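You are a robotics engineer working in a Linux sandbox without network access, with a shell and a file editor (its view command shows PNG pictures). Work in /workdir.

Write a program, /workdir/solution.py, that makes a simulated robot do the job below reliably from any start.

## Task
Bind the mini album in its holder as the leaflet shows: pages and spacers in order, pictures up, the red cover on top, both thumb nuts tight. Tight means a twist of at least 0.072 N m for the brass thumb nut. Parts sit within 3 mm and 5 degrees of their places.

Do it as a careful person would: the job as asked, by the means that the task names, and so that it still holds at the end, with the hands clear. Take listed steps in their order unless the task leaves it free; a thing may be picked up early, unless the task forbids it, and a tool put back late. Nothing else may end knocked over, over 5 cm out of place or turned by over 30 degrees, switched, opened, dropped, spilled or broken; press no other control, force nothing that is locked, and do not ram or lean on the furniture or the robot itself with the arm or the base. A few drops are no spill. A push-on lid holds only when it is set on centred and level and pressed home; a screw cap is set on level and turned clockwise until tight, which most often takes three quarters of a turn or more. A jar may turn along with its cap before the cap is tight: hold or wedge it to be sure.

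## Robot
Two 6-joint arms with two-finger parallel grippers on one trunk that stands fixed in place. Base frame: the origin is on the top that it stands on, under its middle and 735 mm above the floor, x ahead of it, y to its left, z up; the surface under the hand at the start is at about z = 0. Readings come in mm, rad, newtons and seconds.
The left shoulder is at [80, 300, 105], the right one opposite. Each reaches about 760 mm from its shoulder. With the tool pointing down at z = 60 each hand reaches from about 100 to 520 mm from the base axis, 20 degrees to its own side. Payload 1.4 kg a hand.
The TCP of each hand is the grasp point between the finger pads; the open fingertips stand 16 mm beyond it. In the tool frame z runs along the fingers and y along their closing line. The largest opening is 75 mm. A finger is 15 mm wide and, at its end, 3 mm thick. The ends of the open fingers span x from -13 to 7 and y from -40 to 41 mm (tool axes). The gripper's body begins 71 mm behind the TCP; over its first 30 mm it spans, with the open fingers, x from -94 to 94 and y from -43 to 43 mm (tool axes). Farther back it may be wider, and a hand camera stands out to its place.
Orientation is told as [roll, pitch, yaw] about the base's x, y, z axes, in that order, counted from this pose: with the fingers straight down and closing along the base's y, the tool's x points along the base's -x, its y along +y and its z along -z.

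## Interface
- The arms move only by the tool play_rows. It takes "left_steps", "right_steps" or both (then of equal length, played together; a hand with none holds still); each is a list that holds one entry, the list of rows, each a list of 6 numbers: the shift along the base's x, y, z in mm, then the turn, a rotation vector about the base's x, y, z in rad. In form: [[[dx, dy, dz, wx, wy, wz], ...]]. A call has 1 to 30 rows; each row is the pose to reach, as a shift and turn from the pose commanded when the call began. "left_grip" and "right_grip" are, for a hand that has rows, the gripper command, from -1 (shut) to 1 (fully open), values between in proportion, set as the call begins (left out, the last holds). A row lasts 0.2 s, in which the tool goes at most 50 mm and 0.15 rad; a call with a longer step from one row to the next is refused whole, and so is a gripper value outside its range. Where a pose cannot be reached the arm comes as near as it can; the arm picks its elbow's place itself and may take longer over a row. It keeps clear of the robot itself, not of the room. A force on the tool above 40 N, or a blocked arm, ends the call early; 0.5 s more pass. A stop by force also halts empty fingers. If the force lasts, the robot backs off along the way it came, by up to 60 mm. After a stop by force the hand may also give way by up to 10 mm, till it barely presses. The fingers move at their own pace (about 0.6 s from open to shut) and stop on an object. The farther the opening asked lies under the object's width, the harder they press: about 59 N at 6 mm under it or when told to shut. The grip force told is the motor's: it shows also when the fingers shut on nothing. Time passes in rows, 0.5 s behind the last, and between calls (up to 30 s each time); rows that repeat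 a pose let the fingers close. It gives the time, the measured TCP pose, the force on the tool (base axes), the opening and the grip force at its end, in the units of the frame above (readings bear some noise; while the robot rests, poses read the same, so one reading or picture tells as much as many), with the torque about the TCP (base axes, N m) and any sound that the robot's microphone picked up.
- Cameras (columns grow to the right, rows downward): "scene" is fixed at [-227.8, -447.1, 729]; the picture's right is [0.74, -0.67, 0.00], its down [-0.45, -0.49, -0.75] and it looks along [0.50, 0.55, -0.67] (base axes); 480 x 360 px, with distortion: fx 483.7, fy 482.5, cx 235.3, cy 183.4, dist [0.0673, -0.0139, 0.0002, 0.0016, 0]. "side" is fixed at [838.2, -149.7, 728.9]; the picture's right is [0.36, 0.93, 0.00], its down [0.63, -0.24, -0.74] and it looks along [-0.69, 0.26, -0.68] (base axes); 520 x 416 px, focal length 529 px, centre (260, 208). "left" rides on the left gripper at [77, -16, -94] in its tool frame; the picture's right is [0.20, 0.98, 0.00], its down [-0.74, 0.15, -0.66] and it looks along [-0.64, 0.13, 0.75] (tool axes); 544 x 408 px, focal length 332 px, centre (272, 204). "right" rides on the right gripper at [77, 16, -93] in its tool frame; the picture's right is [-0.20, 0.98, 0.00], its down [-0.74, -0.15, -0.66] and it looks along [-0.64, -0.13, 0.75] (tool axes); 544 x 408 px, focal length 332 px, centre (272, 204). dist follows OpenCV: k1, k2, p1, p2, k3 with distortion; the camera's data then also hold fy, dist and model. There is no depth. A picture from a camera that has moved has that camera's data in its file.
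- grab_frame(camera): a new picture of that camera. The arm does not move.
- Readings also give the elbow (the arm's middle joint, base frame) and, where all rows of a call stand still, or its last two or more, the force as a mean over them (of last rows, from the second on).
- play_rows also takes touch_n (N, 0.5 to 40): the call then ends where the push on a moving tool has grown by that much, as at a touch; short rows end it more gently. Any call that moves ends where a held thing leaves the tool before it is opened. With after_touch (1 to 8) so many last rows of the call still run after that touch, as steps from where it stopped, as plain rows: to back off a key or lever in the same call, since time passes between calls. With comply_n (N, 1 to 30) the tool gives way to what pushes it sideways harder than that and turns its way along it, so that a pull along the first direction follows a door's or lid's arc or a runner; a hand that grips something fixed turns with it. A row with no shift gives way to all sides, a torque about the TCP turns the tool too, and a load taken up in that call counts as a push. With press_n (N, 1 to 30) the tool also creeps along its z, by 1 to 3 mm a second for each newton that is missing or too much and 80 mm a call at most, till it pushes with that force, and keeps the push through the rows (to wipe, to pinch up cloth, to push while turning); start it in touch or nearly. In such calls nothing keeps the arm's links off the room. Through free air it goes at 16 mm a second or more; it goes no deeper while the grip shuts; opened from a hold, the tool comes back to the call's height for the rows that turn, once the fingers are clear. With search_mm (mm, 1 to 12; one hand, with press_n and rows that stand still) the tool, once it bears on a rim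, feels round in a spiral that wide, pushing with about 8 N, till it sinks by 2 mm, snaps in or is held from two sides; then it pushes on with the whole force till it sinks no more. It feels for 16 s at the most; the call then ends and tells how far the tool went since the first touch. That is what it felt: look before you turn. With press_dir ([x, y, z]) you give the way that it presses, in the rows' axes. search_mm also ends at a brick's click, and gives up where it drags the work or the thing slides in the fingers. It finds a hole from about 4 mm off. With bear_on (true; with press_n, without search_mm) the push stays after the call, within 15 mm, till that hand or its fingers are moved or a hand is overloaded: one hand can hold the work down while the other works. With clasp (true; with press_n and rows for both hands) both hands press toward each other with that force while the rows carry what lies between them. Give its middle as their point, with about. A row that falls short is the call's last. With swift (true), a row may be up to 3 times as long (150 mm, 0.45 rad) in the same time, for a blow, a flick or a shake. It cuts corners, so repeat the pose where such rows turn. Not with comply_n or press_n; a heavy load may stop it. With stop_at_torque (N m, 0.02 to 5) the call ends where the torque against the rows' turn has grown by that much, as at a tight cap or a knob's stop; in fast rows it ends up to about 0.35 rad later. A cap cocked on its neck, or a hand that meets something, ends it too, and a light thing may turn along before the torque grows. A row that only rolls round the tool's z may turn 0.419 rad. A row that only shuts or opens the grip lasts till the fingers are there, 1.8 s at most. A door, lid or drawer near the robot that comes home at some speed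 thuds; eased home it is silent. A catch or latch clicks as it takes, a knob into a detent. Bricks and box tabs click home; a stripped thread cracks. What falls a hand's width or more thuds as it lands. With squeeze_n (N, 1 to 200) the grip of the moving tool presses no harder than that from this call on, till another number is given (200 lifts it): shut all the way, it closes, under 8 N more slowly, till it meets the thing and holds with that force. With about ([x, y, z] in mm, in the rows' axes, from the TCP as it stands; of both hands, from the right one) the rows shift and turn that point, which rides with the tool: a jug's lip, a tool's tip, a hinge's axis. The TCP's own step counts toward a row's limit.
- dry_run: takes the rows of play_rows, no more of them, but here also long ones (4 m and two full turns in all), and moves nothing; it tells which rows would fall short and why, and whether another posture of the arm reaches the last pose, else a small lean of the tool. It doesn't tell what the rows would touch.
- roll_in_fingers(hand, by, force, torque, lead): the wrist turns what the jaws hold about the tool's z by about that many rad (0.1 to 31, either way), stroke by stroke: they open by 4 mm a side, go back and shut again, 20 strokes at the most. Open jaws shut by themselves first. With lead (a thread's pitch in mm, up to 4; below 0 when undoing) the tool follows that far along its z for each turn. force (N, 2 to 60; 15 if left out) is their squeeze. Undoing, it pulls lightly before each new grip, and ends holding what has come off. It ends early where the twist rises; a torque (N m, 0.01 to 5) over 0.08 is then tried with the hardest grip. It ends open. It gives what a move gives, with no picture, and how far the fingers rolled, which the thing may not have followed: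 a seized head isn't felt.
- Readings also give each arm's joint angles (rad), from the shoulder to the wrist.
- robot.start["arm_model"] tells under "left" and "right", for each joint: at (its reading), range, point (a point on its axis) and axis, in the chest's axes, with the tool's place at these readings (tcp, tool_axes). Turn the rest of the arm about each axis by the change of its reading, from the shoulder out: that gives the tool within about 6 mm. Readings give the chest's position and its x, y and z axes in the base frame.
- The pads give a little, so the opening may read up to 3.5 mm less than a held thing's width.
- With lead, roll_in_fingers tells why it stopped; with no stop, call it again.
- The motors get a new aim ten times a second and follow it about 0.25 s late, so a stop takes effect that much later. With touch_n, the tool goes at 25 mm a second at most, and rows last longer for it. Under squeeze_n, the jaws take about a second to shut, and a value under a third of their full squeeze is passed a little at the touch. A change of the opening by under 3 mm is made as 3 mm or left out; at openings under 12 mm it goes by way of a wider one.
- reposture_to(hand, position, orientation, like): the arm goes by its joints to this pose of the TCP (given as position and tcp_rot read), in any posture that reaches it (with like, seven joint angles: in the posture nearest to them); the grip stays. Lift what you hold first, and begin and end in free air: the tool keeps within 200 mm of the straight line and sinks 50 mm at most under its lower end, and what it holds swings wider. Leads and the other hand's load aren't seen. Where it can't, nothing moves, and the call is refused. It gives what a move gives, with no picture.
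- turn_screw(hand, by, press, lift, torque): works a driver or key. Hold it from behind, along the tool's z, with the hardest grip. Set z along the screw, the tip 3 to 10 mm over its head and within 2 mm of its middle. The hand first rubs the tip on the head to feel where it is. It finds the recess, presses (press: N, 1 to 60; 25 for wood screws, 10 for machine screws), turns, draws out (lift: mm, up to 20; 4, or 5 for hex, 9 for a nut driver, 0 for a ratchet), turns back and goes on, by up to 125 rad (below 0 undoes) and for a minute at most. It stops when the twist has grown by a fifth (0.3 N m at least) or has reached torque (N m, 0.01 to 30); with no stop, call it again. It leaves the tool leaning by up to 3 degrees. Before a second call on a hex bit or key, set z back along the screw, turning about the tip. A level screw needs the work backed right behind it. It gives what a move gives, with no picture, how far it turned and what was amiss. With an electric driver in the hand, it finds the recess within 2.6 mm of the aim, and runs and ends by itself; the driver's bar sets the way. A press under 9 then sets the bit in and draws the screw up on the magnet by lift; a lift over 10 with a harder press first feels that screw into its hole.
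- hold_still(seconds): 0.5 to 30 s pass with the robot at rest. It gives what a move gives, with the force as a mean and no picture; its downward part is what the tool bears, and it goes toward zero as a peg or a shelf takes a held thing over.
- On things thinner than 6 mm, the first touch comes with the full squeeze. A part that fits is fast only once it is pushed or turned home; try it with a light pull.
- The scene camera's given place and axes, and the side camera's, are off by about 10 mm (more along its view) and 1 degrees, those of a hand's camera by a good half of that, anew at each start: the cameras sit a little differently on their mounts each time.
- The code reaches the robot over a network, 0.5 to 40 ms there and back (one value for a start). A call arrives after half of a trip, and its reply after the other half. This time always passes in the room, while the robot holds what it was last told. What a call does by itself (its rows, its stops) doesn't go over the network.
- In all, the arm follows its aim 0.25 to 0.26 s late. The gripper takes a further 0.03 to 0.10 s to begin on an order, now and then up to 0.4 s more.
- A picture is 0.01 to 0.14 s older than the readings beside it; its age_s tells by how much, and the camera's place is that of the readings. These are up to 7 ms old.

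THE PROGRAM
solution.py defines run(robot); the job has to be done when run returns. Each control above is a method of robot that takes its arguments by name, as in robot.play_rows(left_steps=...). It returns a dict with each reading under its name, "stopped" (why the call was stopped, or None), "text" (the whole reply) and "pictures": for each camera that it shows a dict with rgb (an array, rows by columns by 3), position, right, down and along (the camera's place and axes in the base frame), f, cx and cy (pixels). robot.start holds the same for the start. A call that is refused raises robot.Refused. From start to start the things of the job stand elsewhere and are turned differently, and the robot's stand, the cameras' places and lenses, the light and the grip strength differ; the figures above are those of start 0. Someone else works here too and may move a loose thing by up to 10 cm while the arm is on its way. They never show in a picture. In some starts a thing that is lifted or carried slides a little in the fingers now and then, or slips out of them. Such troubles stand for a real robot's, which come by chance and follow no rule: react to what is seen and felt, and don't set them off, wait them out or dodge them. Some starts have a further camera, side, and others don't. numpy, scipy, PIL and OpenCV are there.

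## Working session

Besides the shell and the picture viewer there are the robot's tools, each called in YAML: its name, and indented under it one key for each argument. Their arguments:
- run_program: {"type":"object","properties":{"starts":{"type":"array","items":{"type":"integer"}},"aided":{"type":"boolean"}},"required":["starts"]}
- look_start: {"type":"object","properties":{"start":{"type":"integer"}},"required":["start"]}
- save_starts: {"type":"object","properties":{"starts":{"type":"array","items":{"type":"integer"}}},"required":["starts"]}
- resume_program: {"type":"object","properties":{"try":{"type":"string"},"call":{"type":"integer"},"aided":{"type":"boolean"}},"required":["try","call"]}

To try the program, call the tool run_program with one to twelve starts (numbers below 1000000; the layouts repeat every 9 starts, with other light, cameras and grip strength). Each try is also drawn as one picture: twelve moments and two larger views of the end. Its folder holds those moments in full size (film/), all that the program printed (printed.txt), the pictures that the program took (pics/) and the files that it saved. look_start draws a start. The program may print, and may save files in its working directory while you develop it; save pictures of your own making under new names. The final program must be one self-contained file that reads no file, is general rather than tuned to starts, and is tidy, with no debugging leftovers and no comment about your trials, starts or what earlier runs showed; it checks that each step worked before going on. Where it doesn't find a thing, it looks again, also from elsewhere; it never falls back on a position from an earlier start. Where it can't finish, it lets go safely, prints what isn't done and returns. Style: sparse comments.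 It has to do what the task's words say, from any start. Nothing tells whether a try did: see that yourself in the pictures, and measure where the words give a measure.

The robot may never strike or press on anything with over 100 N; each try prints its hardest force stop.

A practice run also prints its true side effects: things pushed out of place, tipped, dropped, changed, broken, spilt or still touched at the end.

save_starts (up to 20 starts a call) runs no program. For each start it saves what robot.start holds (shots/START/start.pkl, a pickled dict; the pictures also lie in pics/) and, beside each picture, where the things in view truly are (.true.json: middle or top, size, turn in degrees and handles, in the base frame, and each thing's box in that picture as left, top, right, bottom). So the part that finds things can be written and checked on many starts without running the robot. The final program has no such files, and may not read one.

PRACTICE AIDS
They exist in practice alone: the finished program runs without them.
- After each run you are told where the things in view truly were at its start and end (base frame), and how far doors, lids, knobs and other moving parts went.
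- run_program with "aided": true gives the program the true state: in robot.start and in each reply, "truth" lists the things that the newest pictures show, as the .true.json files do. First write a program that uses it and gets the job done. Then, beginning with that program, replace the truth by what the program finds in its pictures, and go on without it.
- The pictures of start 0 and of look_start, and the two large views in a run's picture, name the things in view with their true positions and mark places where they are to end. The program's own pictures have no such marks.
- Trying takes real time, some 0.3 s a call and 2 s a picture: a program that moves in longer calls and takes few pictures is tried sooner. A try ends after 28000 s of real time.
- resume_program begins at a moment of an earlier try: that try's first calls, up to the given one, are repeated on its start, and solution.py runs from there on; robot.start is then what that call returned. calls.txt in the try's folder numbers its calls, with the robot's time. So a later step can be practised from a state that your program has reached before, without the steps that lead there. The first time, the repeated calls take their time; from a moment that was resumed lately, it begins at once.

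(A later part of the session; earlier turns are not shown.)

View /workdir/tmp/m_scene.png

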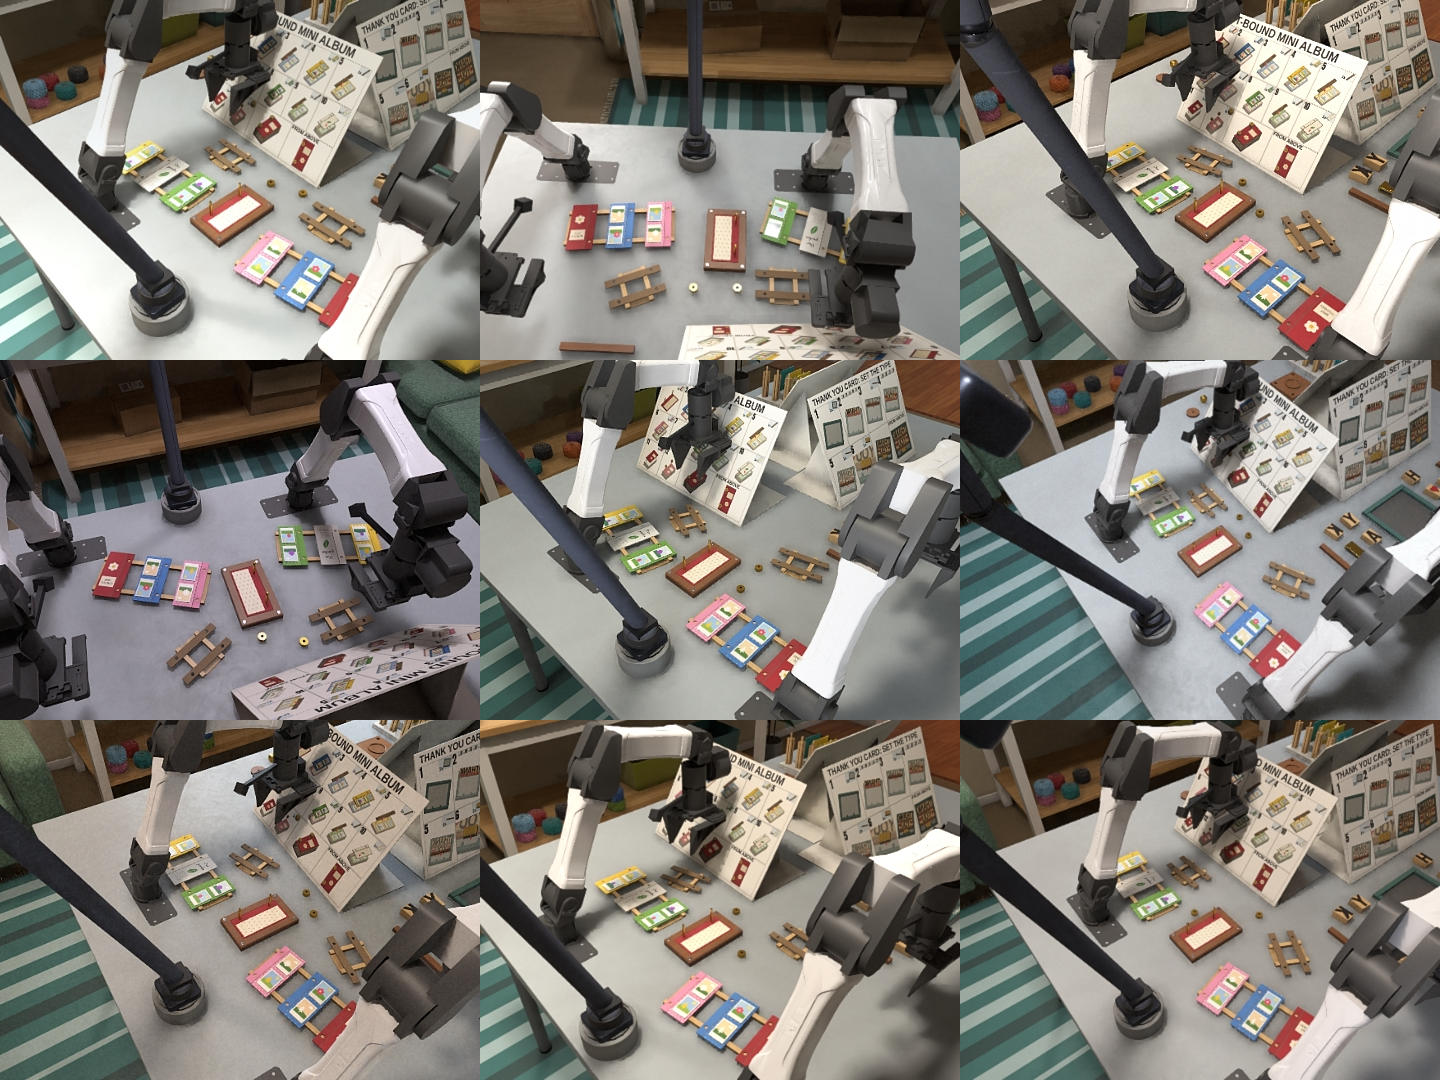

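View /workdir/tmp/m_side.png

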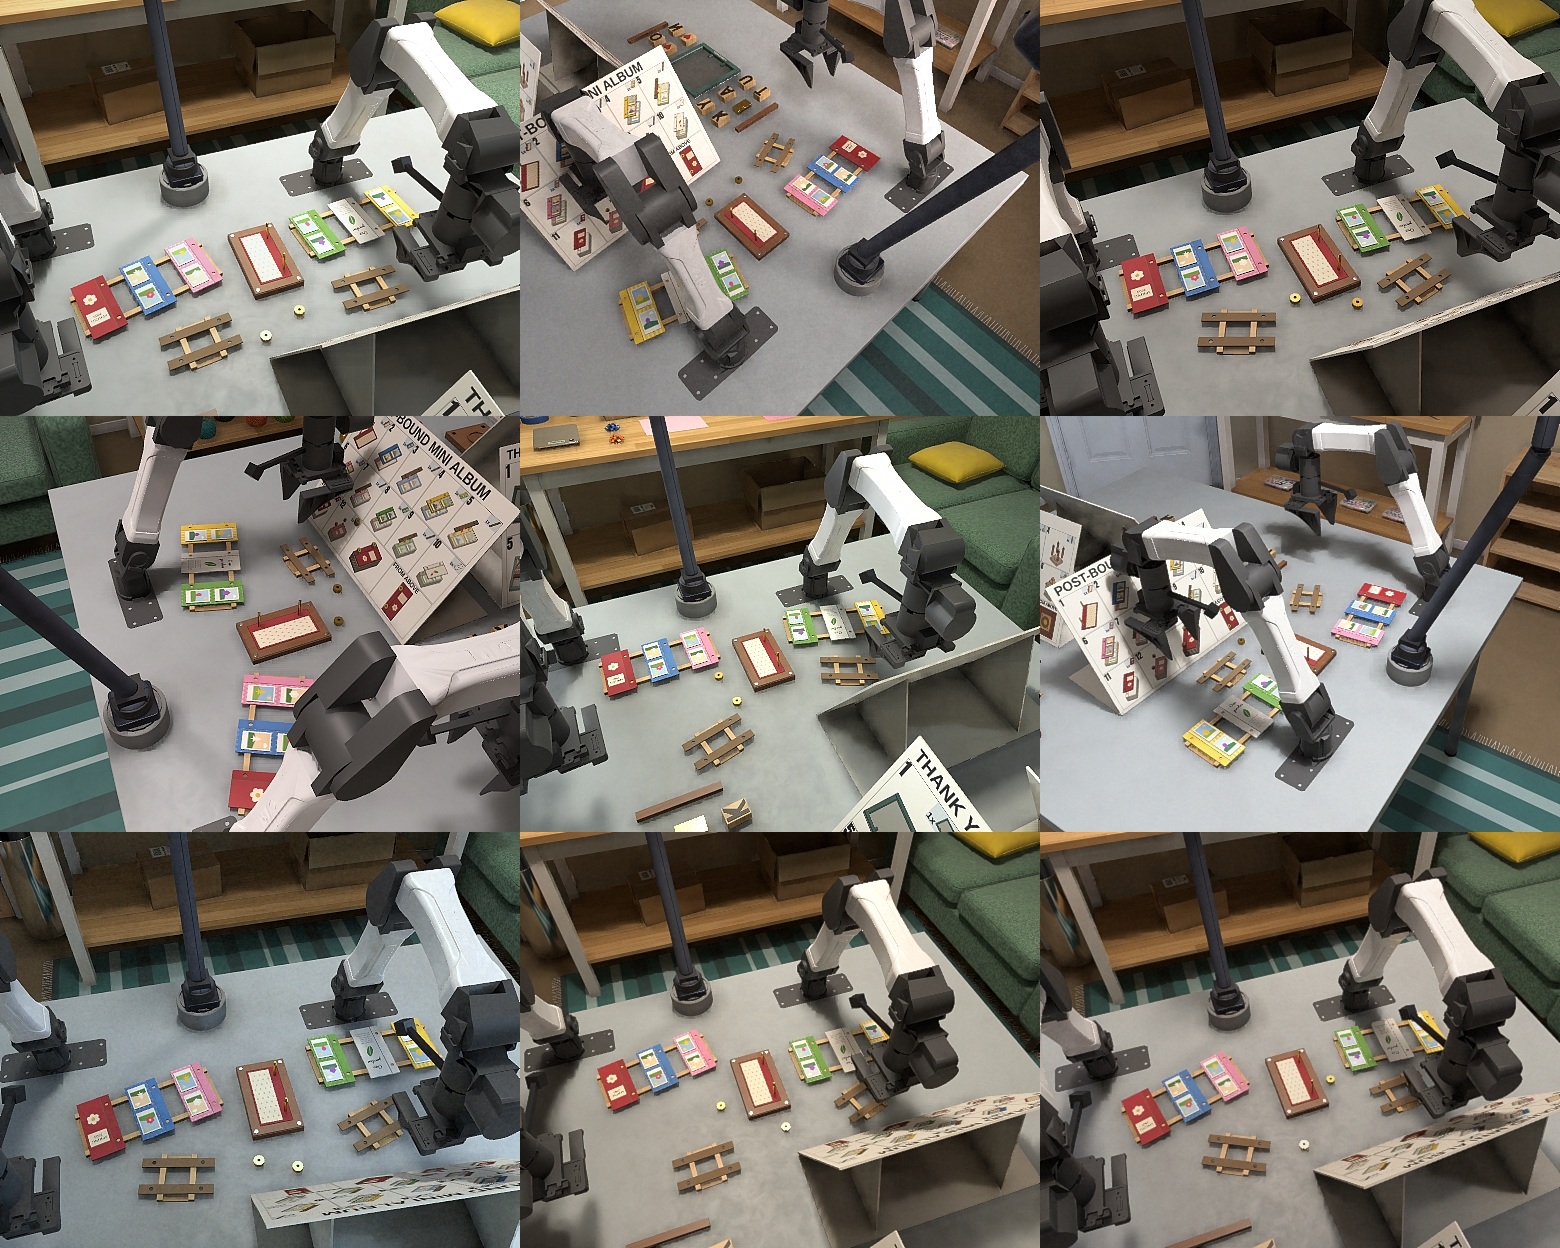

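look_start:
  start: 2

```text
time_s: 0.0
left_position: [398.2, 294.4, 121.7]
left_tcp_rot: [-0.01, 0.005, 0.003]
left_ft_force: [-0.2, 0.3, -0.2]
left_wrist_torque: [0.03, 0.03, 0.0]
left_finger_gap: 75.1
left_gripper_force: 0.1
left_joint angles: [0.009, 0.438, 0.0, 1.304, 1.405, 1.56, 0.012]
left_elbow: [192.0, 299.1, 343.9]
right_position: [398.0, -294.2, 122.1]
right_tcp_rot: [0.01, 0.021, -0.007]
right_ft_force: [0.3, 0.1, -0.3]
right_wrist_torque: [0.01, 0.02, 0.0]
right_finger_gap: 75.1
right_gripper_force: 0.1
right_joint angles: [0.009, 0.452, 0.0, 1.283, 1.428, 1.559, 0.016]
right_elbow: [195.0, -299.0, 342.0]
chest position: [0.1, -0.0, 104.9]
chest axes: [[1.0, 0.0, 0.0], [0.0, 1.0, 0.0], [0.0, 0.0, 1.0]]
pictures: runs/002_start2/pics/000_scene.png, runs/002_start2/pics/000_right.png, runs/002_start2/pics/000_left.png, runs/002_start2/pics/000_side.png
```

```bash
cd /workdir; python3 -c "
import cv2,numpy as np,pickle
for cam in ['left','right']:
  ims=[]
  for s in range(9):
    im=cv2.imread(f'shots/{s}/pics/000_{cam}.png')
    ims.append(im)
  print([i.shape for i in ims])
  cv2.imwrite(f'tmp/m_{cam}.png',np.vstack([np.hstack(ims[i*3:i*3+3]) for i in range(3)]))
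for s in range(18):
  d=pickle.load(open(f'shots/{s}/start.pkl','rb'))
  print(s,d['left_position'],d['left_tcp_rot'],d['right_position'],d['chest position'],{c:(p['rgb'].shape,p['f'],p['position'].tolist() if c in('scene','side') else '', 'dist' in p) for c,p in d['pictures'].items()})
"
```

```text
[(408, 544, 3), (408, 544, 3), (408, 544, 3), (408, 544, 3), (408, 544, 3), (408, 544, 3), (408, 544, 3), (408, 544, 3), (408, 544, 3)]
[(408, 544, 3), (408, 544, 3), (408, 544, 3), (408, 544, 3), (408, 544, 3), (408, 544, 3), (408, 544, 3), (408, 544, 3), (408, 544, 3)]
0 [398.0, 294.0, 114.6] [-0.014, 0.009, 0.005] [398.6, -294.7, 122.1] [0.1, -0.1, 105.0] {'scene': ((360, 480, 3), 483.7, [-227.8, -447.1, 729.0], True), 'right': ((408, 544, 3), 331.9, '', False), 'left': ((408, 544, 3), 331.9, '', False), 'side': ((416, 520, 3), 528.9, [838.2, -149.7, 728.9], False)}
1 [396.3, 294.4, 115.8] [-0.012, 0.015, 0.004] [398.1, -294.5, 122.2] [0.2, -0.1, 104.9] {'scene': ((360, 480, 3), 430.8, [707.7, 77.9, 864.9], True), 'right': ((408, 544, 3), 331.9, '', False), 'left': ((408, 544, 3), 331.9, '', False), 'side': ((416, 520, 3), 457.8, [-195.7, 426.5, 865.0], False)}
2 [398.2, 294.4, 121.7] [-0.01, 0.005, 0.003] [398.0, -294.2, 122.1] [0.1, -0.0, 104.9] {'scene': ((360, 480, 3), 483.7, [-317.6, -405.7, 721.1], True), 'right': ((408, 544, 3), 331.9, '', False), 'left': ((408, 544, 3), 331.9, '', False), 'side': ((416, 520, 3), 529.5, [785.5, -214.5, 720.7], False)}
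3 [397.7, 294.0, 117.5] [-0.012, 0.012, 0.004] [397.9, -294.2, 123.8] [0.1, -0.1, 105.0] {'scene': ((360, 480, 3), 421.7, [759.9, -105.0, 804.2], True), 'right': ((408, 544, 3), 331.9, '', False), 'left': ((408, 544, 3), 331.9, '', False), 'side': ((416, 520, 3), 550.0, [14.6, -497.3, 804.3], False)}
4 [397.2, 294.1, 114.2] [-0.01, 0.012, 0.005] [398.2, -295.1, 121.8] [-0.0, 0.1, 104.8] {'scene': ((360, 480, 3), 460.8, [-294.7, -462.1, 731.5], True), 'right': ((408, 544, 3), 331.9, '', False), 'left': ((408, 544, 3), 331.9, '', False), 'side': ((416, 520, 3), 446.2, [883.2, -130.9, 723.5], False)}
5 [397.3, 294.3, 114.2] [-0.01, 0.012, 0.002] [398.5, -294.9, 122.4] [-0.0, -0.2, 104.9] {'scene': ((360, 480, 3), 383.4, [-140.4, -353.5, 870.9], True), 'right': ((408, 544, 3), 331.9, '', False), 'left': ((408, 544, 3), 331.9, '', False), 'side': ((416, 520, 3), 571.5, [-324.3, 925.0, 892.6], False)}
6 [396.1, 294.9, 119.3] [-0.009, 0.016, 0.004] [398.4, -295.5, 125.3] [0.0, 0.2, 104.8] {'scene': ((360, 480, 3), 438.3, [-142.5, -420.6, 812.0], True), 'right': ((408, 544, 3), 331.9, '', False), 'left': ((408, 544, 3), 331.9, '', False), 'side': ((416, 520, 3), 528.1, [761.0, -49.9, 811.8], False)}
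7 [397.5, 294.7, 111.7] [-0.012, 0.009, 0.005] [398.2, -294.0, 121.6] [0.1, -0.1, 105.0] {'scene': ((360, 480, 3), 483.7, [-214.1, -521.3, 743.0], True), 'right': ((408, 544, 3), 331.9, '', False), 'left': ((408, 544, 3), 331.9, '', False), 'side': ((416, 520, 3), 457.7, [832.9, -46.5, 846.3], False)}
8 [397.4, 294.0, 114.3] [-0.012, 0.012, 0.007] [398.4, -295.1, 121.7] [-0.0, -0.1, 105.2] {'scene': ((360, 480, 3), 421.5, [-186.5, -400.6, 800.9], True), 'right': ((408, 544, 3), 331.9, '', False), 'left': ((408, 544, 3), 331.9, '', False), 'side': ((416, 520, 3), 458.0, [776.0, -88.4, 800.7], False)}
9 [397.7, 293.9, 114.5] [-0.014, 0.008, 0.005] [398.6, -294.9, 121.9] [0.1, -0.0, 105.0] {'scene': ((360, 480, 3), 409.9, [-87.4, -364.3, 874.3], True), 'right': ((408, 544, 3), 331.9, '', False), 'left': ((408, 544, 3), 331.9, '', False), 'side': ((416, 520, 3), 571.5, [1101.8, -136.1, 974.1], False)}
10 [395.8, 294.5, 115.8] [-0.012, 0.014, 0.004] [398.0, -294.5, 122.4] [-0.0, 0.0, 105.2] {'scene': ((360, 480, 3), 361.8, [-149.6, -306.1, 883.6], True), 'right': ((408, 544, 3), 331.9, '', False), 'left': ((408, 544, 3), 331.9, '', False), 'side': ((416, 520, 3), 567.8, [-283.9, 486.7, 768.4], False)}
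11 [398.3, 294.4, 121.5] [-0.011, 0.005, 0.003] [398.2, -294.4, 122.5] [-0.0, 0.0, 105.2] {'scene': ((360, 480, 3), 483.7, [-203.0, -568.9, 641.2], True), 'right': ((408, 544, 3), 331.9, '', False), 'left': ((408, 544, 3), 331.9, '', False), 'side': ((416, 520, 3), 571.5, [323.6, 1100.9, 779.4], False)}
12 [397.5, 293.8, 117.5] [-0.012, 0.012, 0.004] [398.2, -294.3, 124.0] [-0.1, -0.0, 105.0] {'scene': ((360, 480, 3), 478.5, [-172.3, -515.3, 696.9], True), 'right': ((408, 544, 3), 331.9, '', False), 'left': ((408, 544, 3), 331.9, '', False), 'side': ((416, 520, 3), 507.9, [777.3, -292.9, 696.4], False)}
13 [397.2, 294.1, 114.2] [-0.01, 0.012, 0.006] [398.4, -295.2, 121.8] [0.0, -0.0, 104.9] {'scene': ((360, 480, 3), 483.7, [-255.1, -421.8, 800.0], True), 'right': ((408, 544, 3), 331.9, '', False), 'left': ((408, 544, 3), 331.9, '', False), 'side': ((416, 520, 3), 448.4, [933.6, -142.2, 644.7], False)}
14 [397.2, 294.4, 113.9] [-0.01, 0.012, 0.002] [398.3, -294.7, 122.1] [0.0, -0.1, 105.1] {'scene': ((360, 480, 3), 395.6, [-155.7, -373.1, 850.8], True), 'right': ((408, 544, 3), 331.9, '', False), 'left': ((408, 544, 3), 331.9, '', False), 'side': ((416, 520, 3), 465.9, [718.6, -67.1, 850.6], False)}
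15 [396.1, 294.8, 119.2] [-0.009, 0.016, 0.003] [398.0, -295.5, 125.2] [-0.0, -0.1, 105.1] {'scene': ((360, 480, 3), 432.5, [-292.5, -427.4, 699.7], True), 'right': ((408, 544, 3), 331.9, '', False), 'left': ((408, 544, 3), 331.9, '', False), 'side': ((416, 520, 3), 513.7, [824.7, -186.9, 699.3], False)}
16 [397.8, 294.6, 111.8] [-0.013, 0.011, 0.003] [398.4, -294.0, 121.8] [-0.0, -0.2, 105.0] {'scene': ((360, 480, 3), 411.0, [839.2, -34.8, 842.6], True), 'right': ((408, 544, 3), 331.9, '', False), 'left': ((408, 544, 3), 331.9, '', False), 'side': ((416, 520, 3), 521.7, [7.1, 124.8, 1087.7], False)}
17 [397.4, 294.3, 114.3] [-0.012, 0.01, 0.007] [398.0, -295.0, 121.8] [0.0, 0.0, 105.1] {'scene': ((360, 480, 3), 364.8, [-129.2, -319.0, 885.4], True), 'right': ((408, 544, 3), 331.9, '', False), 'left': ((408, 544, 3), 331.9, '', False), 'side': ((416, 520, 3), 482.1, [585.5, -244.2, 885.4], False)}
```

View /workdir/tmp/m_left.png

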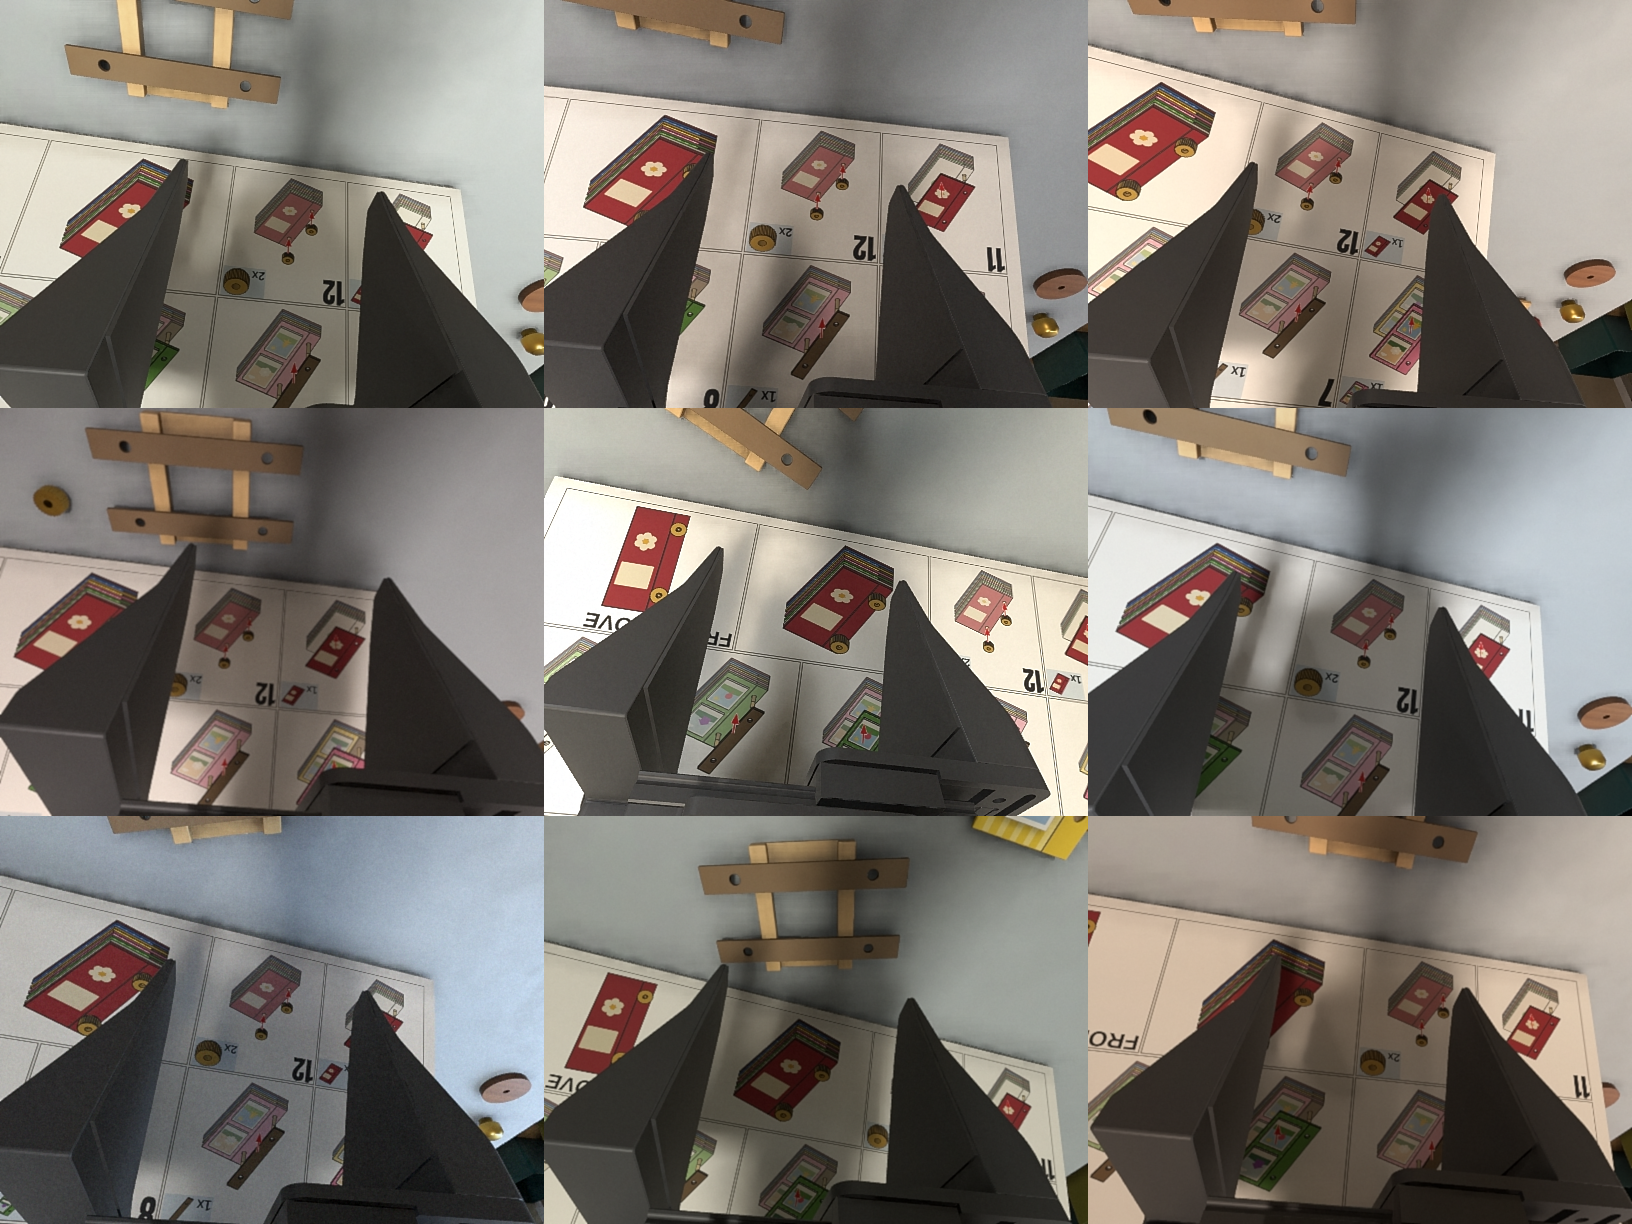

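```bash
mkdir -p /workdir/dev && cd /workdir && cat > dev/base0.py <<'E'
import numpy as np, cv2, pickle, math
from scipy.spatial.transform import Rotation as Rot
R0=np.diag([-1.,1,-1])
def rpy(r,p,y): return Rot.from_euler('xyz',[r,p,y]).as_matrix()@R0
LOG=[]
class Arm:
    def __init__(s,robot,side):
        s.robot=robot; s.side=side; s.take(robot.start)
    def take(s,r):
        s.r=r
        s.p=np.array(r[s.side+'_position'],float); s.R=rpy(*r[s.side+'_tcp_rot'])
    def rows(s,rows,grip=None,**kw):
        a={s.side+'_steps':[[list(map(float,x)) for x in rows]]}
        if grip is not None: a[s.side+'_grip']=grip
        r=s.robot.play_rows(**a,**kw); s.take(r); return r
    def move(s,p,R=None,grip=None,step=40,**kw):
        R=s.R if R is None else R
        d=np.array(p)-s.p; w=Rot.from_matrix(R@s.R.T).as_rotvec()
        n=int(max(1,math.ceil(np.linalg.norm(d)/step),math.ceil(np.linalg.norm(w)/0.12)))
        return s.rows([np.r_[d,w]*(i+1)/n for i in range(n)],grip,**kw)
    def snap(s,tag,cam=None):
        r=s.robot.grab_frame(camera=cam or s.side)
        LOG.append((tag,r))
        return r
def dump():
    pickle.dump(LOG,open('log.pkl','wb'))
E
cat dev/base0.py > solution.py; cat >> solution.py <<'E'
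def run(robot):
    print([m for m in dir(robot) if not m.startswith('_')])
    print(robot.start.get('truth'))
    L=Arm(robot,'left'); Rr=Arm(robot,'right')
    r=L.move([330,280,200],rpy(0,0,0)); print(r['text']); print(r.keys(), r['pictures'].keys())
    r=L.snap('a'); print(r['text']); print(r.keys()); print(r.get('truth'))
    for y in (360,250,140):
        for z,pi in ((270,-0.35),(190,-0.35)):
            r=L.move([350,y,z],rpy(0,pi,0)); print(L.p,r['left_tcp_rot'],r['stopped'])
            L.snap('leaf')
    for p in ([230,290,150],[230,200,100],[230,90,150],[230,90,80]):
        r=L.move(p,rpy(0,0.0,0)); print(L.p,r['left_tcp_rot'],r['stopped'])
        L.snap('x')
        r=L.move(p,rpy(0,0.5,0)); print(L.p,r['left_tcp_rot'],r['stopped'])
        L.snap('x')
    dump()
E
```

```text
(no output)
```

run_program:
  starts: [0]
  aided: true

```text
start 0: the program ran to its end; ended at 18 s after 30 calls; force stops 0; side effects: none; picture: runs/003_start0/film.png
truly, at the start (base frame, mm): blue album page middle [227.0, -127.0, 12.0], turned -79.0 degrees; chipboard spacer middle [344.0, 234.0, 11.0], turned -1.0 degrees; yellow album page middle [203.0, 377.0, 12.0], turned -85.0 degrees; chipboard spacer middle [346.0, -73.0, 11.0], turned 4.0 degrees; pink album page middle [210.0, -41.0, 12.0], turned -79.0 degrees; chipboard spacer middle [390.0, 233.0, 11.0], turned -1.0 degrees; green album page middle [218.0, 202.0, 12.0], turned -85.0 degrees; chipboard spacer middle [392.0, -70.0, 11.0], turned 4.0 degrees; white title page middle [210.0, 289.0, 11.0], turned -85.0 degrees; album front cover middle [244.0, -214.0, 11.0], turned -79.0 degrees; brass thumb nut middle [369.0, 99.0, 6.0], turned -97.0 degrees; brass thumb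 nut middle [396.0, 29.0, 6.0], turned -103.0 degrees; spacer rest middle [367.0, 233.0, 5.0], turned -1.0 degrees; album leaflet middle [538.0, 226.0, 133.0], turned -92.0 degrees; letter t type block middle [549.0, -223.0, 12.0], turned 3.0 degrees; wood furniture strip middle [492.0, -155.0, 6.0], turned 90.0 degrees
truly, at the end (base frame, mm): blue album page middle [227.0, -127.0, 12.0], turned -79.0 degrees; chipboard spacer middle [344.0, 234.0, 11.0], turned -1.0 degrees; yellow album page middle [203.0, 377.0, 12.0], turned -85.0 degrees; chipboard spacer middle [346.0, -73.0, 11.0], turned 4.0 degrees; pink album page middle [210.0, -41.0, 12.0], turned -79.0 degrees; chipboard spacer middle [390.0, 233.0, 11.0], turned -1.0 degrees; green album page middle [218.0, 202.0, 12.0], turned -85.0 degrees; chipboard spacer middle [392.0, -70.0, 11.0], turned 4.0 degrees; white title page middle [210.0, 289.0, 11.0], turned -85.0 degrees; album front cover middle [244.0, -214.0, 11.0], turned -79.0 degrees; brass thumb nut middle [369.0, 99.0, 6.0], turned -97.0 degrees; brass thumb nut middle [396.0, 29.0, 6.0], turned -103.0 degrees; album back cover middle [242.0, 85.0, 36.0], turned -90.0 degrees; letter t type block middle [549.0, -223.0, 12.0], turned 3.0 degrees; spacer rest middle [367.0, 233.0, 5.0], turned -1.0 degrees; wood furniture strip middle [492.0, -155.0, 6.0], turned 90.0 degrees
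'chipboard spacer', 'centre': [346.0, -73.0, 11.0], 'size': [16.0, 120.0, 3.0], 'yaw': 4.0, 'tilt': 0, 'foot_top_z': [9.0, 12.0]}, {'name': 'pink album page', 'centre': [210.0, -41.0, 12.0], 'size': [58.0, 120.0, 6.0], 'yaw': -79.0, 'tilt': 0, 'foot_top_z': [9.0, 15.0]}, {'name': 'chipboard spacer', 'centre': [390.0, 233.0, 11.0], 'size': [16.0, 120.0, 3.0], 'yaw': -1.0, 'tilt': 0, 'foot_top_z': [9.0, 12.0]}, {'name': 'green album page', 'centre': [218.0, 202.0, 12.0], 'size': [58.0, 120.0, 6.0], 'yaw': -85.0, 'tilt': 0, 'foot_top_z': [9.0, 15.0]}, {'name': 'chipboard spacer', 'centre': [392.0, -70.0, 11.0], 'size': [16.0, 120.0, 3.0], 'yaw': 4.0, 'tilt': 0, 'foot_top_z': [9.0, 12.0]}, {'name': 'white title page', 'centre': [210.0, 289.0, 11.0], 'size': [58.0, 120.0, 3.0], 'yaw': -85.0, 'tilt': 0, 'foot_top_z': [9.0, 12.0]}, {'name': 'album front cover', 'centre': [244.0, -214.0, 11.0], 'size': [58.0, 120.0, 3.0], 'yaw': -79.0, 'tilt': 0, 'foot_top_z': [9.0, 12.0]}, {'name': 'brass thumb nut', 'centre': [369.0, 99.0, 6.0], 'size': [18.0, 18.0, 11.0], 'yaw': -97.0, 'tilt': 0, 'foot_top_z': [0.0, 11.0]}, {'name': 'brass thumb nut', 'centre': [396.0, 29.0, 6.0], 'size': [18.0, 18.0, 11.0], 'yaw': -103.0, 'tilt': 0, 'foot_top_z': [0.0, 11.0]}, {'name': 'spacer rest', 'centre': [367.0, 233.0, 5.0], 'size': [80.0, 60.0, 9.0], 'yaw': -1.0, 'tilt': 0, 'foot_top_z': [0.0, 9.0]}, {'name': 'letter t type block', 'centre': [549.0, -223.0, 12.0], 'size': [26.0, 42.0, 23.0], 'yaw': 3.0, 'tilt': 0, 'foot_top_z': [0.0, 23.0]}, {'name': 'album leaflet', 'centre': [538.0, 226.0, 133.0], 'size': [420.0, 193.0, 265.0], 'yaw': -92.0, 'tilt': 0, 'foot_top_z': [0.0, 265.0]}, {'name': 'wood furniture strip', 'centre': [492.0, -155.0, 6.0], 'size': [144.0, 14.0, 12.0], 'yaw': 90.0, 'tilt': 0, 'foot_top_z':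 [0.0, 12.0]}]
[349.5 306.3 200.3] [-0.009, -0.12, 0.011] None
[342.5 363.5 191.3] [0.015, -0.306, 0.021] None
[359.4 248.6 272.5] [-0.021, -0.428, -0.051] None
[342.5 251.3 183.4] [0.016, -0.272, 0.014] None
[354.3 159.  258.1] [-0.016, -0.396, -0.003] None
[347.3 143.6 186. ] [0.032, -0.3, -0.007] None
[237.1 288.7 155.4] [0.01, -0.054, 0.054] None
[229.4 288.1 147. ] [0.002, 0.148, 0.007] None
[227.5 201.3 102.5] [-0.008, 0.031, -0.037] None
[237.  197.   95.5] [0.028, 0.438, 0.042] None
[221.6  91.5 150.2] [-0.014, 0.084, -0.033] None
[229.3  91.  152.3] [-0.002, 0.147, 0.009] None
[224.9  87.3  80.2] [0.005, 0.056, -0.011] None
[238.9  90.4  78.3] [-0.002, 0.42, 0.014] None
```

```bash
cd /workdir; ls runs/003_start0 runs/003_start0/*/; head -c 6000 runs/003_start0/printed.txt; cat runs/003_start0/calls.txt
```

```text
runs/003_start0:
calls.txt
film
film.png
log.pkl
pics
printed.txt
solution.py

runs/003_start0/film/:
00_0s.png
01_0s.png
02_6s.png
03_6s.png
04_6s.png
05_11s.png
06_11s.png
07_17s.png
08_17s.png
09_17s.png
10_18s.png
11_18s.png

runs/003_start0/pics/:
000_left.json
000_left.png
000_right.json
000_right.png
000_scene.json
000_scene.png
000_side.json
000_side.png
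002_left.json
002_left.png
004_left.json
004_left.png
006_left.json
006_left.png
008_left.json
008_left.png
011_left.json
011_left.png
013_left.json
013_left.png
015_left.json
015_left.png
017_left.json
017_left.png
020_left.json
020_left.png
022_left.json
022_left.png
024_left.json
024_left.png
026_left.json
026_left.png
028_left.json
028_left.png
031_left.json
031_left.png
033_left.json
033_left.png
['Refused', 'start']
[{'name': 'blue album page', 'centre': [227.0, -127.0, 12.0], 'size': [58.0, 120.0, 6.0], 'yaw': -79.0, 'tilt': 0, 'foot_top_z': [9.0, 15.0]}, {'name': 'chipboard spacer', 'centre': [344.0, 234.0, 11.0], 'size': [16.0, 120.0, 3.0], 'yaw': -1.0, 'tilt': 0, 'foot_top_z': [9.0, 12.0]}, {'name': 'yellow album page', 'centre': [203.0, 377.0, 12.0], 'size': [58.0, 120.0, 6.0], 'yaw': -85.0, 'tilt': 0, 'foot_top_z': [9.0, 15.0]}, {'name': 'chipboard spacer', 'centre': [346.0, -73.0, 11.0], 'size': [16.0, 120.0, 3.0], 'yaw': 4.0, 'tilt': 0, 'foot_top_z': [9.0, 12.0]}, {'name': 'pink album page', 'centre': [210.0, -41.0, 12.0], 'size': [58.0, 120.0, 6.0], 'yaw': -79.0, 'tilt': 0, 'foot_top_z': [9.0, 15.0]}, {'name': 'chipboard spacer', 'centre': [390.0, 233.0, 11.0], 'size': [16.0, 120.0, 3.0], 'yaw': -1.0, 'tilt': 0, 'foot_top_z': [9.0, 12.0]}, {'name': 'green album page', 'centre': [218.0, 202.0, 12.0], 'size': [58.0, 120.0, 6.0], 'yaw': -85.0, 'tilt': 0, 'foot_top_z': [9.0, 15.0]}, {'name': 'chipboard spacer', 'centre': [392.0, -70.0, 11.0], 'size': [16.0, 120.0, 3.0], 'yaw': 4.0, 'tilt': 0, 'foot_top_z': [9.0, 12.0]}, {'name': 'white title page', 'centre': [210.0, 289.0, 11.0], 'size': [58.0, 120.0, 3.0], 'yaw': -85.0, 'tilt': 0, 'foot_top_z': [9.0, 12.0]}, {'name': 'album front cover', 'centre': [244.0, -214.0, 11.0], 'size': [58.0, 120.0, 3.0], 'yaw': -79.0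, 'tilt': 0, 'foot_top_z': [9.0, 12.0]}, {'name': 'brass thumb nut', 'centre': [369.0, 99.0, 6.0], 'size': [18.0, 18.0, 11.0], 'yaw': -97.0, 'tilt': 0, 'foot_top_z': [0.0, 11.0]}, {'name': 'brass thumb nut', 'centre': [396.0, 29.0, 6.0], 'size': [18.0, 18.0, 11.0], 'yaw': -103.0, 'tilt': 0, 'foot_top_z': [0.0, 11.0]}, {'name': 'spacer rest', 'centre': [367.0, 233.0, 5.0], 'size': [80.0, 60.0, 9.0], 'yaw': -1.0, 'tilt': 0, 'foot_top_z': [0.0, 9.0]}, {'name': 'album leaflet', 'centre': [538.0, 226.0, 133.0], 'size': [420.0, 193.0, 265.0], 'yaw': -92.0, 'tilt': 0, 'foot_top_z': [0.0, 265.0]}, {'name': 'letter t type block', 'centre': [549.0, -223.0, 12.0], 'size': [26.0, 42.0, 23.0], 'yaw': 3.0, 'tilt': 0, 'foot_top_z': [0.0, 23.0]}, {'name': 'wood furniture strip', 'centre': [492.0, -155.0, 6.0], 'size': [144.0, 14.0, 12.0], 'yaw': 90.0, 'tilt': 0, 'foot_top_z': [0.0, 12.0]}]
time_s: 1.2
left_position: [357.8, 285.6, 168.2]
left_tcp_rot: [-0.014, -0.007, -0.002]
left_ft_force: [1.6, -0.1, 0.7]
left_wrist_torque: [0.01, -0.05, -0.07]
left_finger_gap: 75.1
left_gripper_force: 0.1
left_joint angles: [0.035, 0.281, 0.0, 1.33, 1.524, 1.557, 0.033]
left_elbow: [153.0, 296.9, 358.9]
left hand out of reach, approached as far as the arm can: row 3 (row 3: joint 4 at its end (1 is at the shoulder); short by 38.0 mm and 0.0 rad)
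right_position: [398.6, -294.4, 122.0]
right_tcp_rot: [0.01, 0.019, -0.005]
right_ft_force: [0.1, -0.2, -0.2]
right_wrist_torque: [-0.01, -0.03, 0.03]
right_finger_gap: 75.1
right_gripper_force: 0.0
right_joint angles: [0.009, 0.454, 0.0, 1.283, 1.424, 1.56, 0.012]
right_elbow: [196.1, -299.0, 342.2]
left joints allow a turn about the tool's z of: [2.094, -2.094]
chest position: [0.1, -0.1, 105.0]
chest axes: [[1.0, 0.0, 0.0], [0.0, 1.0, 0.0], [0.0, 0.0, 1.0]]
dict_keys(['stopped', 'text', 'time_s', 'left_position', 'left_tcp_rot', 'left_ft_force', 'left_wrist_torque', 'left_finger_gap', 'left_gripper_force', 'left_joint angles', 'left_elbow', 'left hand out of reach, approached as far as the arm can', 'right_position', 'right_tcp_rot', 'right_ft_force', 'right_wrist_torque', 'right_finger_gap', 'right_gripper_force', 'right_joint angles', 'right_elbow', "left joints allow a turn about the tool's z of", 'chest position', 'chest axes', 'truth', 'pictures']) dict_keys([])
taken
dict_keys(['stopped', 'text', 'taken', 'truth', 'pictures'])
[{'name': 'blue album page', 'centre': [227.0, -127.0, 12.0], 'size': [58.0, 120.0, 6.0], 'yaw': -79.0, 'tilt': 0, 'foot_top_z': [9.0, 15.0]}, {'name': 'chipboard spacer', 'centre': [344.0, 234.0, 11.0], 'size': [16.0, 120.0, 3.0], 'yaw': -1.0, 'tilt': 0, 'foot_top_z': [9.0, 12.0]}, {'name': 'yellow album page', 'centre': [203.0, 377.0, 12.0], 'size': [58.0, 120.0, 6.0], 'yaw': -85.0, 'tilt': 0, 'foot_top_z': [9.0, 15.0]}, {'name': 'chipboard spacer', 'centre': [346.0, -73.0, 11.0], 'size': [16.0, 120.0, 3.0], 'yaw': 4.0, 'tilt': 0, 'foot_top_z': [9.0, 12.0]}, {'name': 'pink album page', 'centre': [210.0, -41.0, 12.0], 'size': [58.0, 120.0, 6.0], 'yaw': -79.0, 'tilt': 0, 'foot_top_z': [9.0, 15.0]}, {'name': 'chipboard spacer', 'centre': [390.0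, 233.0, 11.0], 'size': [16.0, 120.0, 3.0], 'yaw': -1.0, 'tilt': 0, 'foot_top_z': [9.0, 12.0]}, {'name': 'green album page', 'centre': [218.0, 202.0, 12.0], 'size': [58.0, 120.0, 6.0], 'yaw': -85.0, 'tilt': 0, 'foot_top_z': [9.0, 15.0]}, {'name': 'chipboard spacer', 'centre': [392.0, -70.0, 11.0], 'size': [16.0, 120.0, 3.0], 'yaw': 4.0, 'tilt': 0, 'foot_top_z': [9.0, 12.0]}, {'name': 'white title page', 'centre': [210.0, 289.0, 11.0], 'size': [58.0, 120.0, 3.0], 'yaw': -85.0, 'tilt': 0, 'foot_top_z': [9.0, 12.0]}, {'name': 'album front cover', 'centre': [244.0, -214.0, 11.0], 'size': [58.0, 120.0, 3.0], 'yaw': -79.0, 'tilt': 0, 'foot_top_z': [9.0, 12.0]}, {'name': 'brass thumb nut', 'centre': [369.0, 99.0, 6.0], 'size': [18.0, 18.0, 11.0], 'yaw': -97.0, 'tilt': 0, 'foot_top_z': [0.0, 11.0]}, {'name': 'brass thumb nut', 'centre': [396.0, 29.0, 6.0], 'size': [18.0, 18.0, 11.0], 'yaw': -103.0, 'tilt': 0, 'foot_top_z': [0.0, 11.0]}, {'name': 'spacer rest', 'centre': [367.0, 233.0, 5.0], 'size': [80.0, 60.0, 9.0], 'yaw': -1.0, 'tilt': 0, 'foot_top_z': [0.0, 9.0]}, {'name': 'letter t type block', 'centre': [549.0, -223.0, 12.0], 'size': [26.0, 42.0, 23.0], 'yaw': 3.0, 'tilt': 0, 'foot_top_z': [0.0, 23.0]}, {'name': 'album leaflet', 'centre': [538.0, 226.0, 133.0], 'size': [420.0, 193.0, 265.0], 'yaw': -92.0, 'tilt': 0, 'foot_top_z': [0.0, 265.0]}, {'name': 'wood furniture strip', 'centre': [492.0, -155.0, 6.0], 'size': [144.0, 14.0, 12.0], 'y1 1.2 s play_rows
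2 1.2 s grab_frame
3 2.1 s play_rows
4 2.1 s grab_frame
5 3.1 s play_rows
6 3.1 s grab_frame
7 4.4 s play_rows
8 4.5 s grab_frame
9 5.6 s play_rows
10 5.6 s grab_frame
11 7.0 s play_rows
12 7.0 s grab_frame
13 7.9 s play_rows
14 8.0 s grab_frame
15 9.5 s play_rows
16 9.5 s grab_frame
17 10.7 s play_rows
18 10.7 s grab_frame
19 11.8 s play_rows
20 11.8 s grab_frame
21 13.2 s play_rows
22 13.2 s grab_frame
23 14.5 s play_rows
24 14.6 s grab_frame
25 15.5 s play_rows
26 15.5 s grab_frame
27 16.6 s play_rows
28 16.6 s grab_frame
29 17.9 s play_rows
30 17.9 s grab_frame
```

```bash
cd /workdir; cat > dev/mont.py <<'E'
import sys,cv2,numpy as np,glob
def mont(files,out,cols=3,rot=True,scale=1):
    ims=[]
    for f in files:
        im=cv2.imread(f) if isinstance(f,str) else f
        if rot: im=im[::-1,::-1].copy()
        if scale!=1: im=cv2.resize(im,None,fx=scale,fy=scale,interpolation=cv2.INTER_CUBIC if scale>1 else cv2.INTER_AREA)
        if isinstance(f,str): cv2.putText(im,f.split('/')[-1],(4,14),0,0.5,(0,255,255),1)
        ims.append(im)
    h=max(i.shape[0] for i in ims);w=max(i.shape[1] for i in ims)
    ims=[cv2.copyMakeBorder(i,0,h-i.shape[0],0,w-i.shape[1],0) for i in ims]
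    while len(ims)%cols: ims.append(ims[0]*0)
    cv2.imwrite(out,np.vstack([np.hstack(ims[i:i+cols]) for i in range(0,len(ims),cols)]))
if __name__=='__main__':
    mont(sys.argv[5:],sys.argv[1],int(sys.argv[2]),bool(int(sys.argv[3])),float(sys.argv[4]))
E
P=runs/003_start0/pics; python3 dev/mont.py tmp/a.png 2 1 1.5 $P/0{04,08,11,13,15,17}_left.png;  python3 dev/mont.py tmp/b.png 3 1 1 $P/0{20,22,24,26,28,31,33}_left.png
```

```text
(no output)
```

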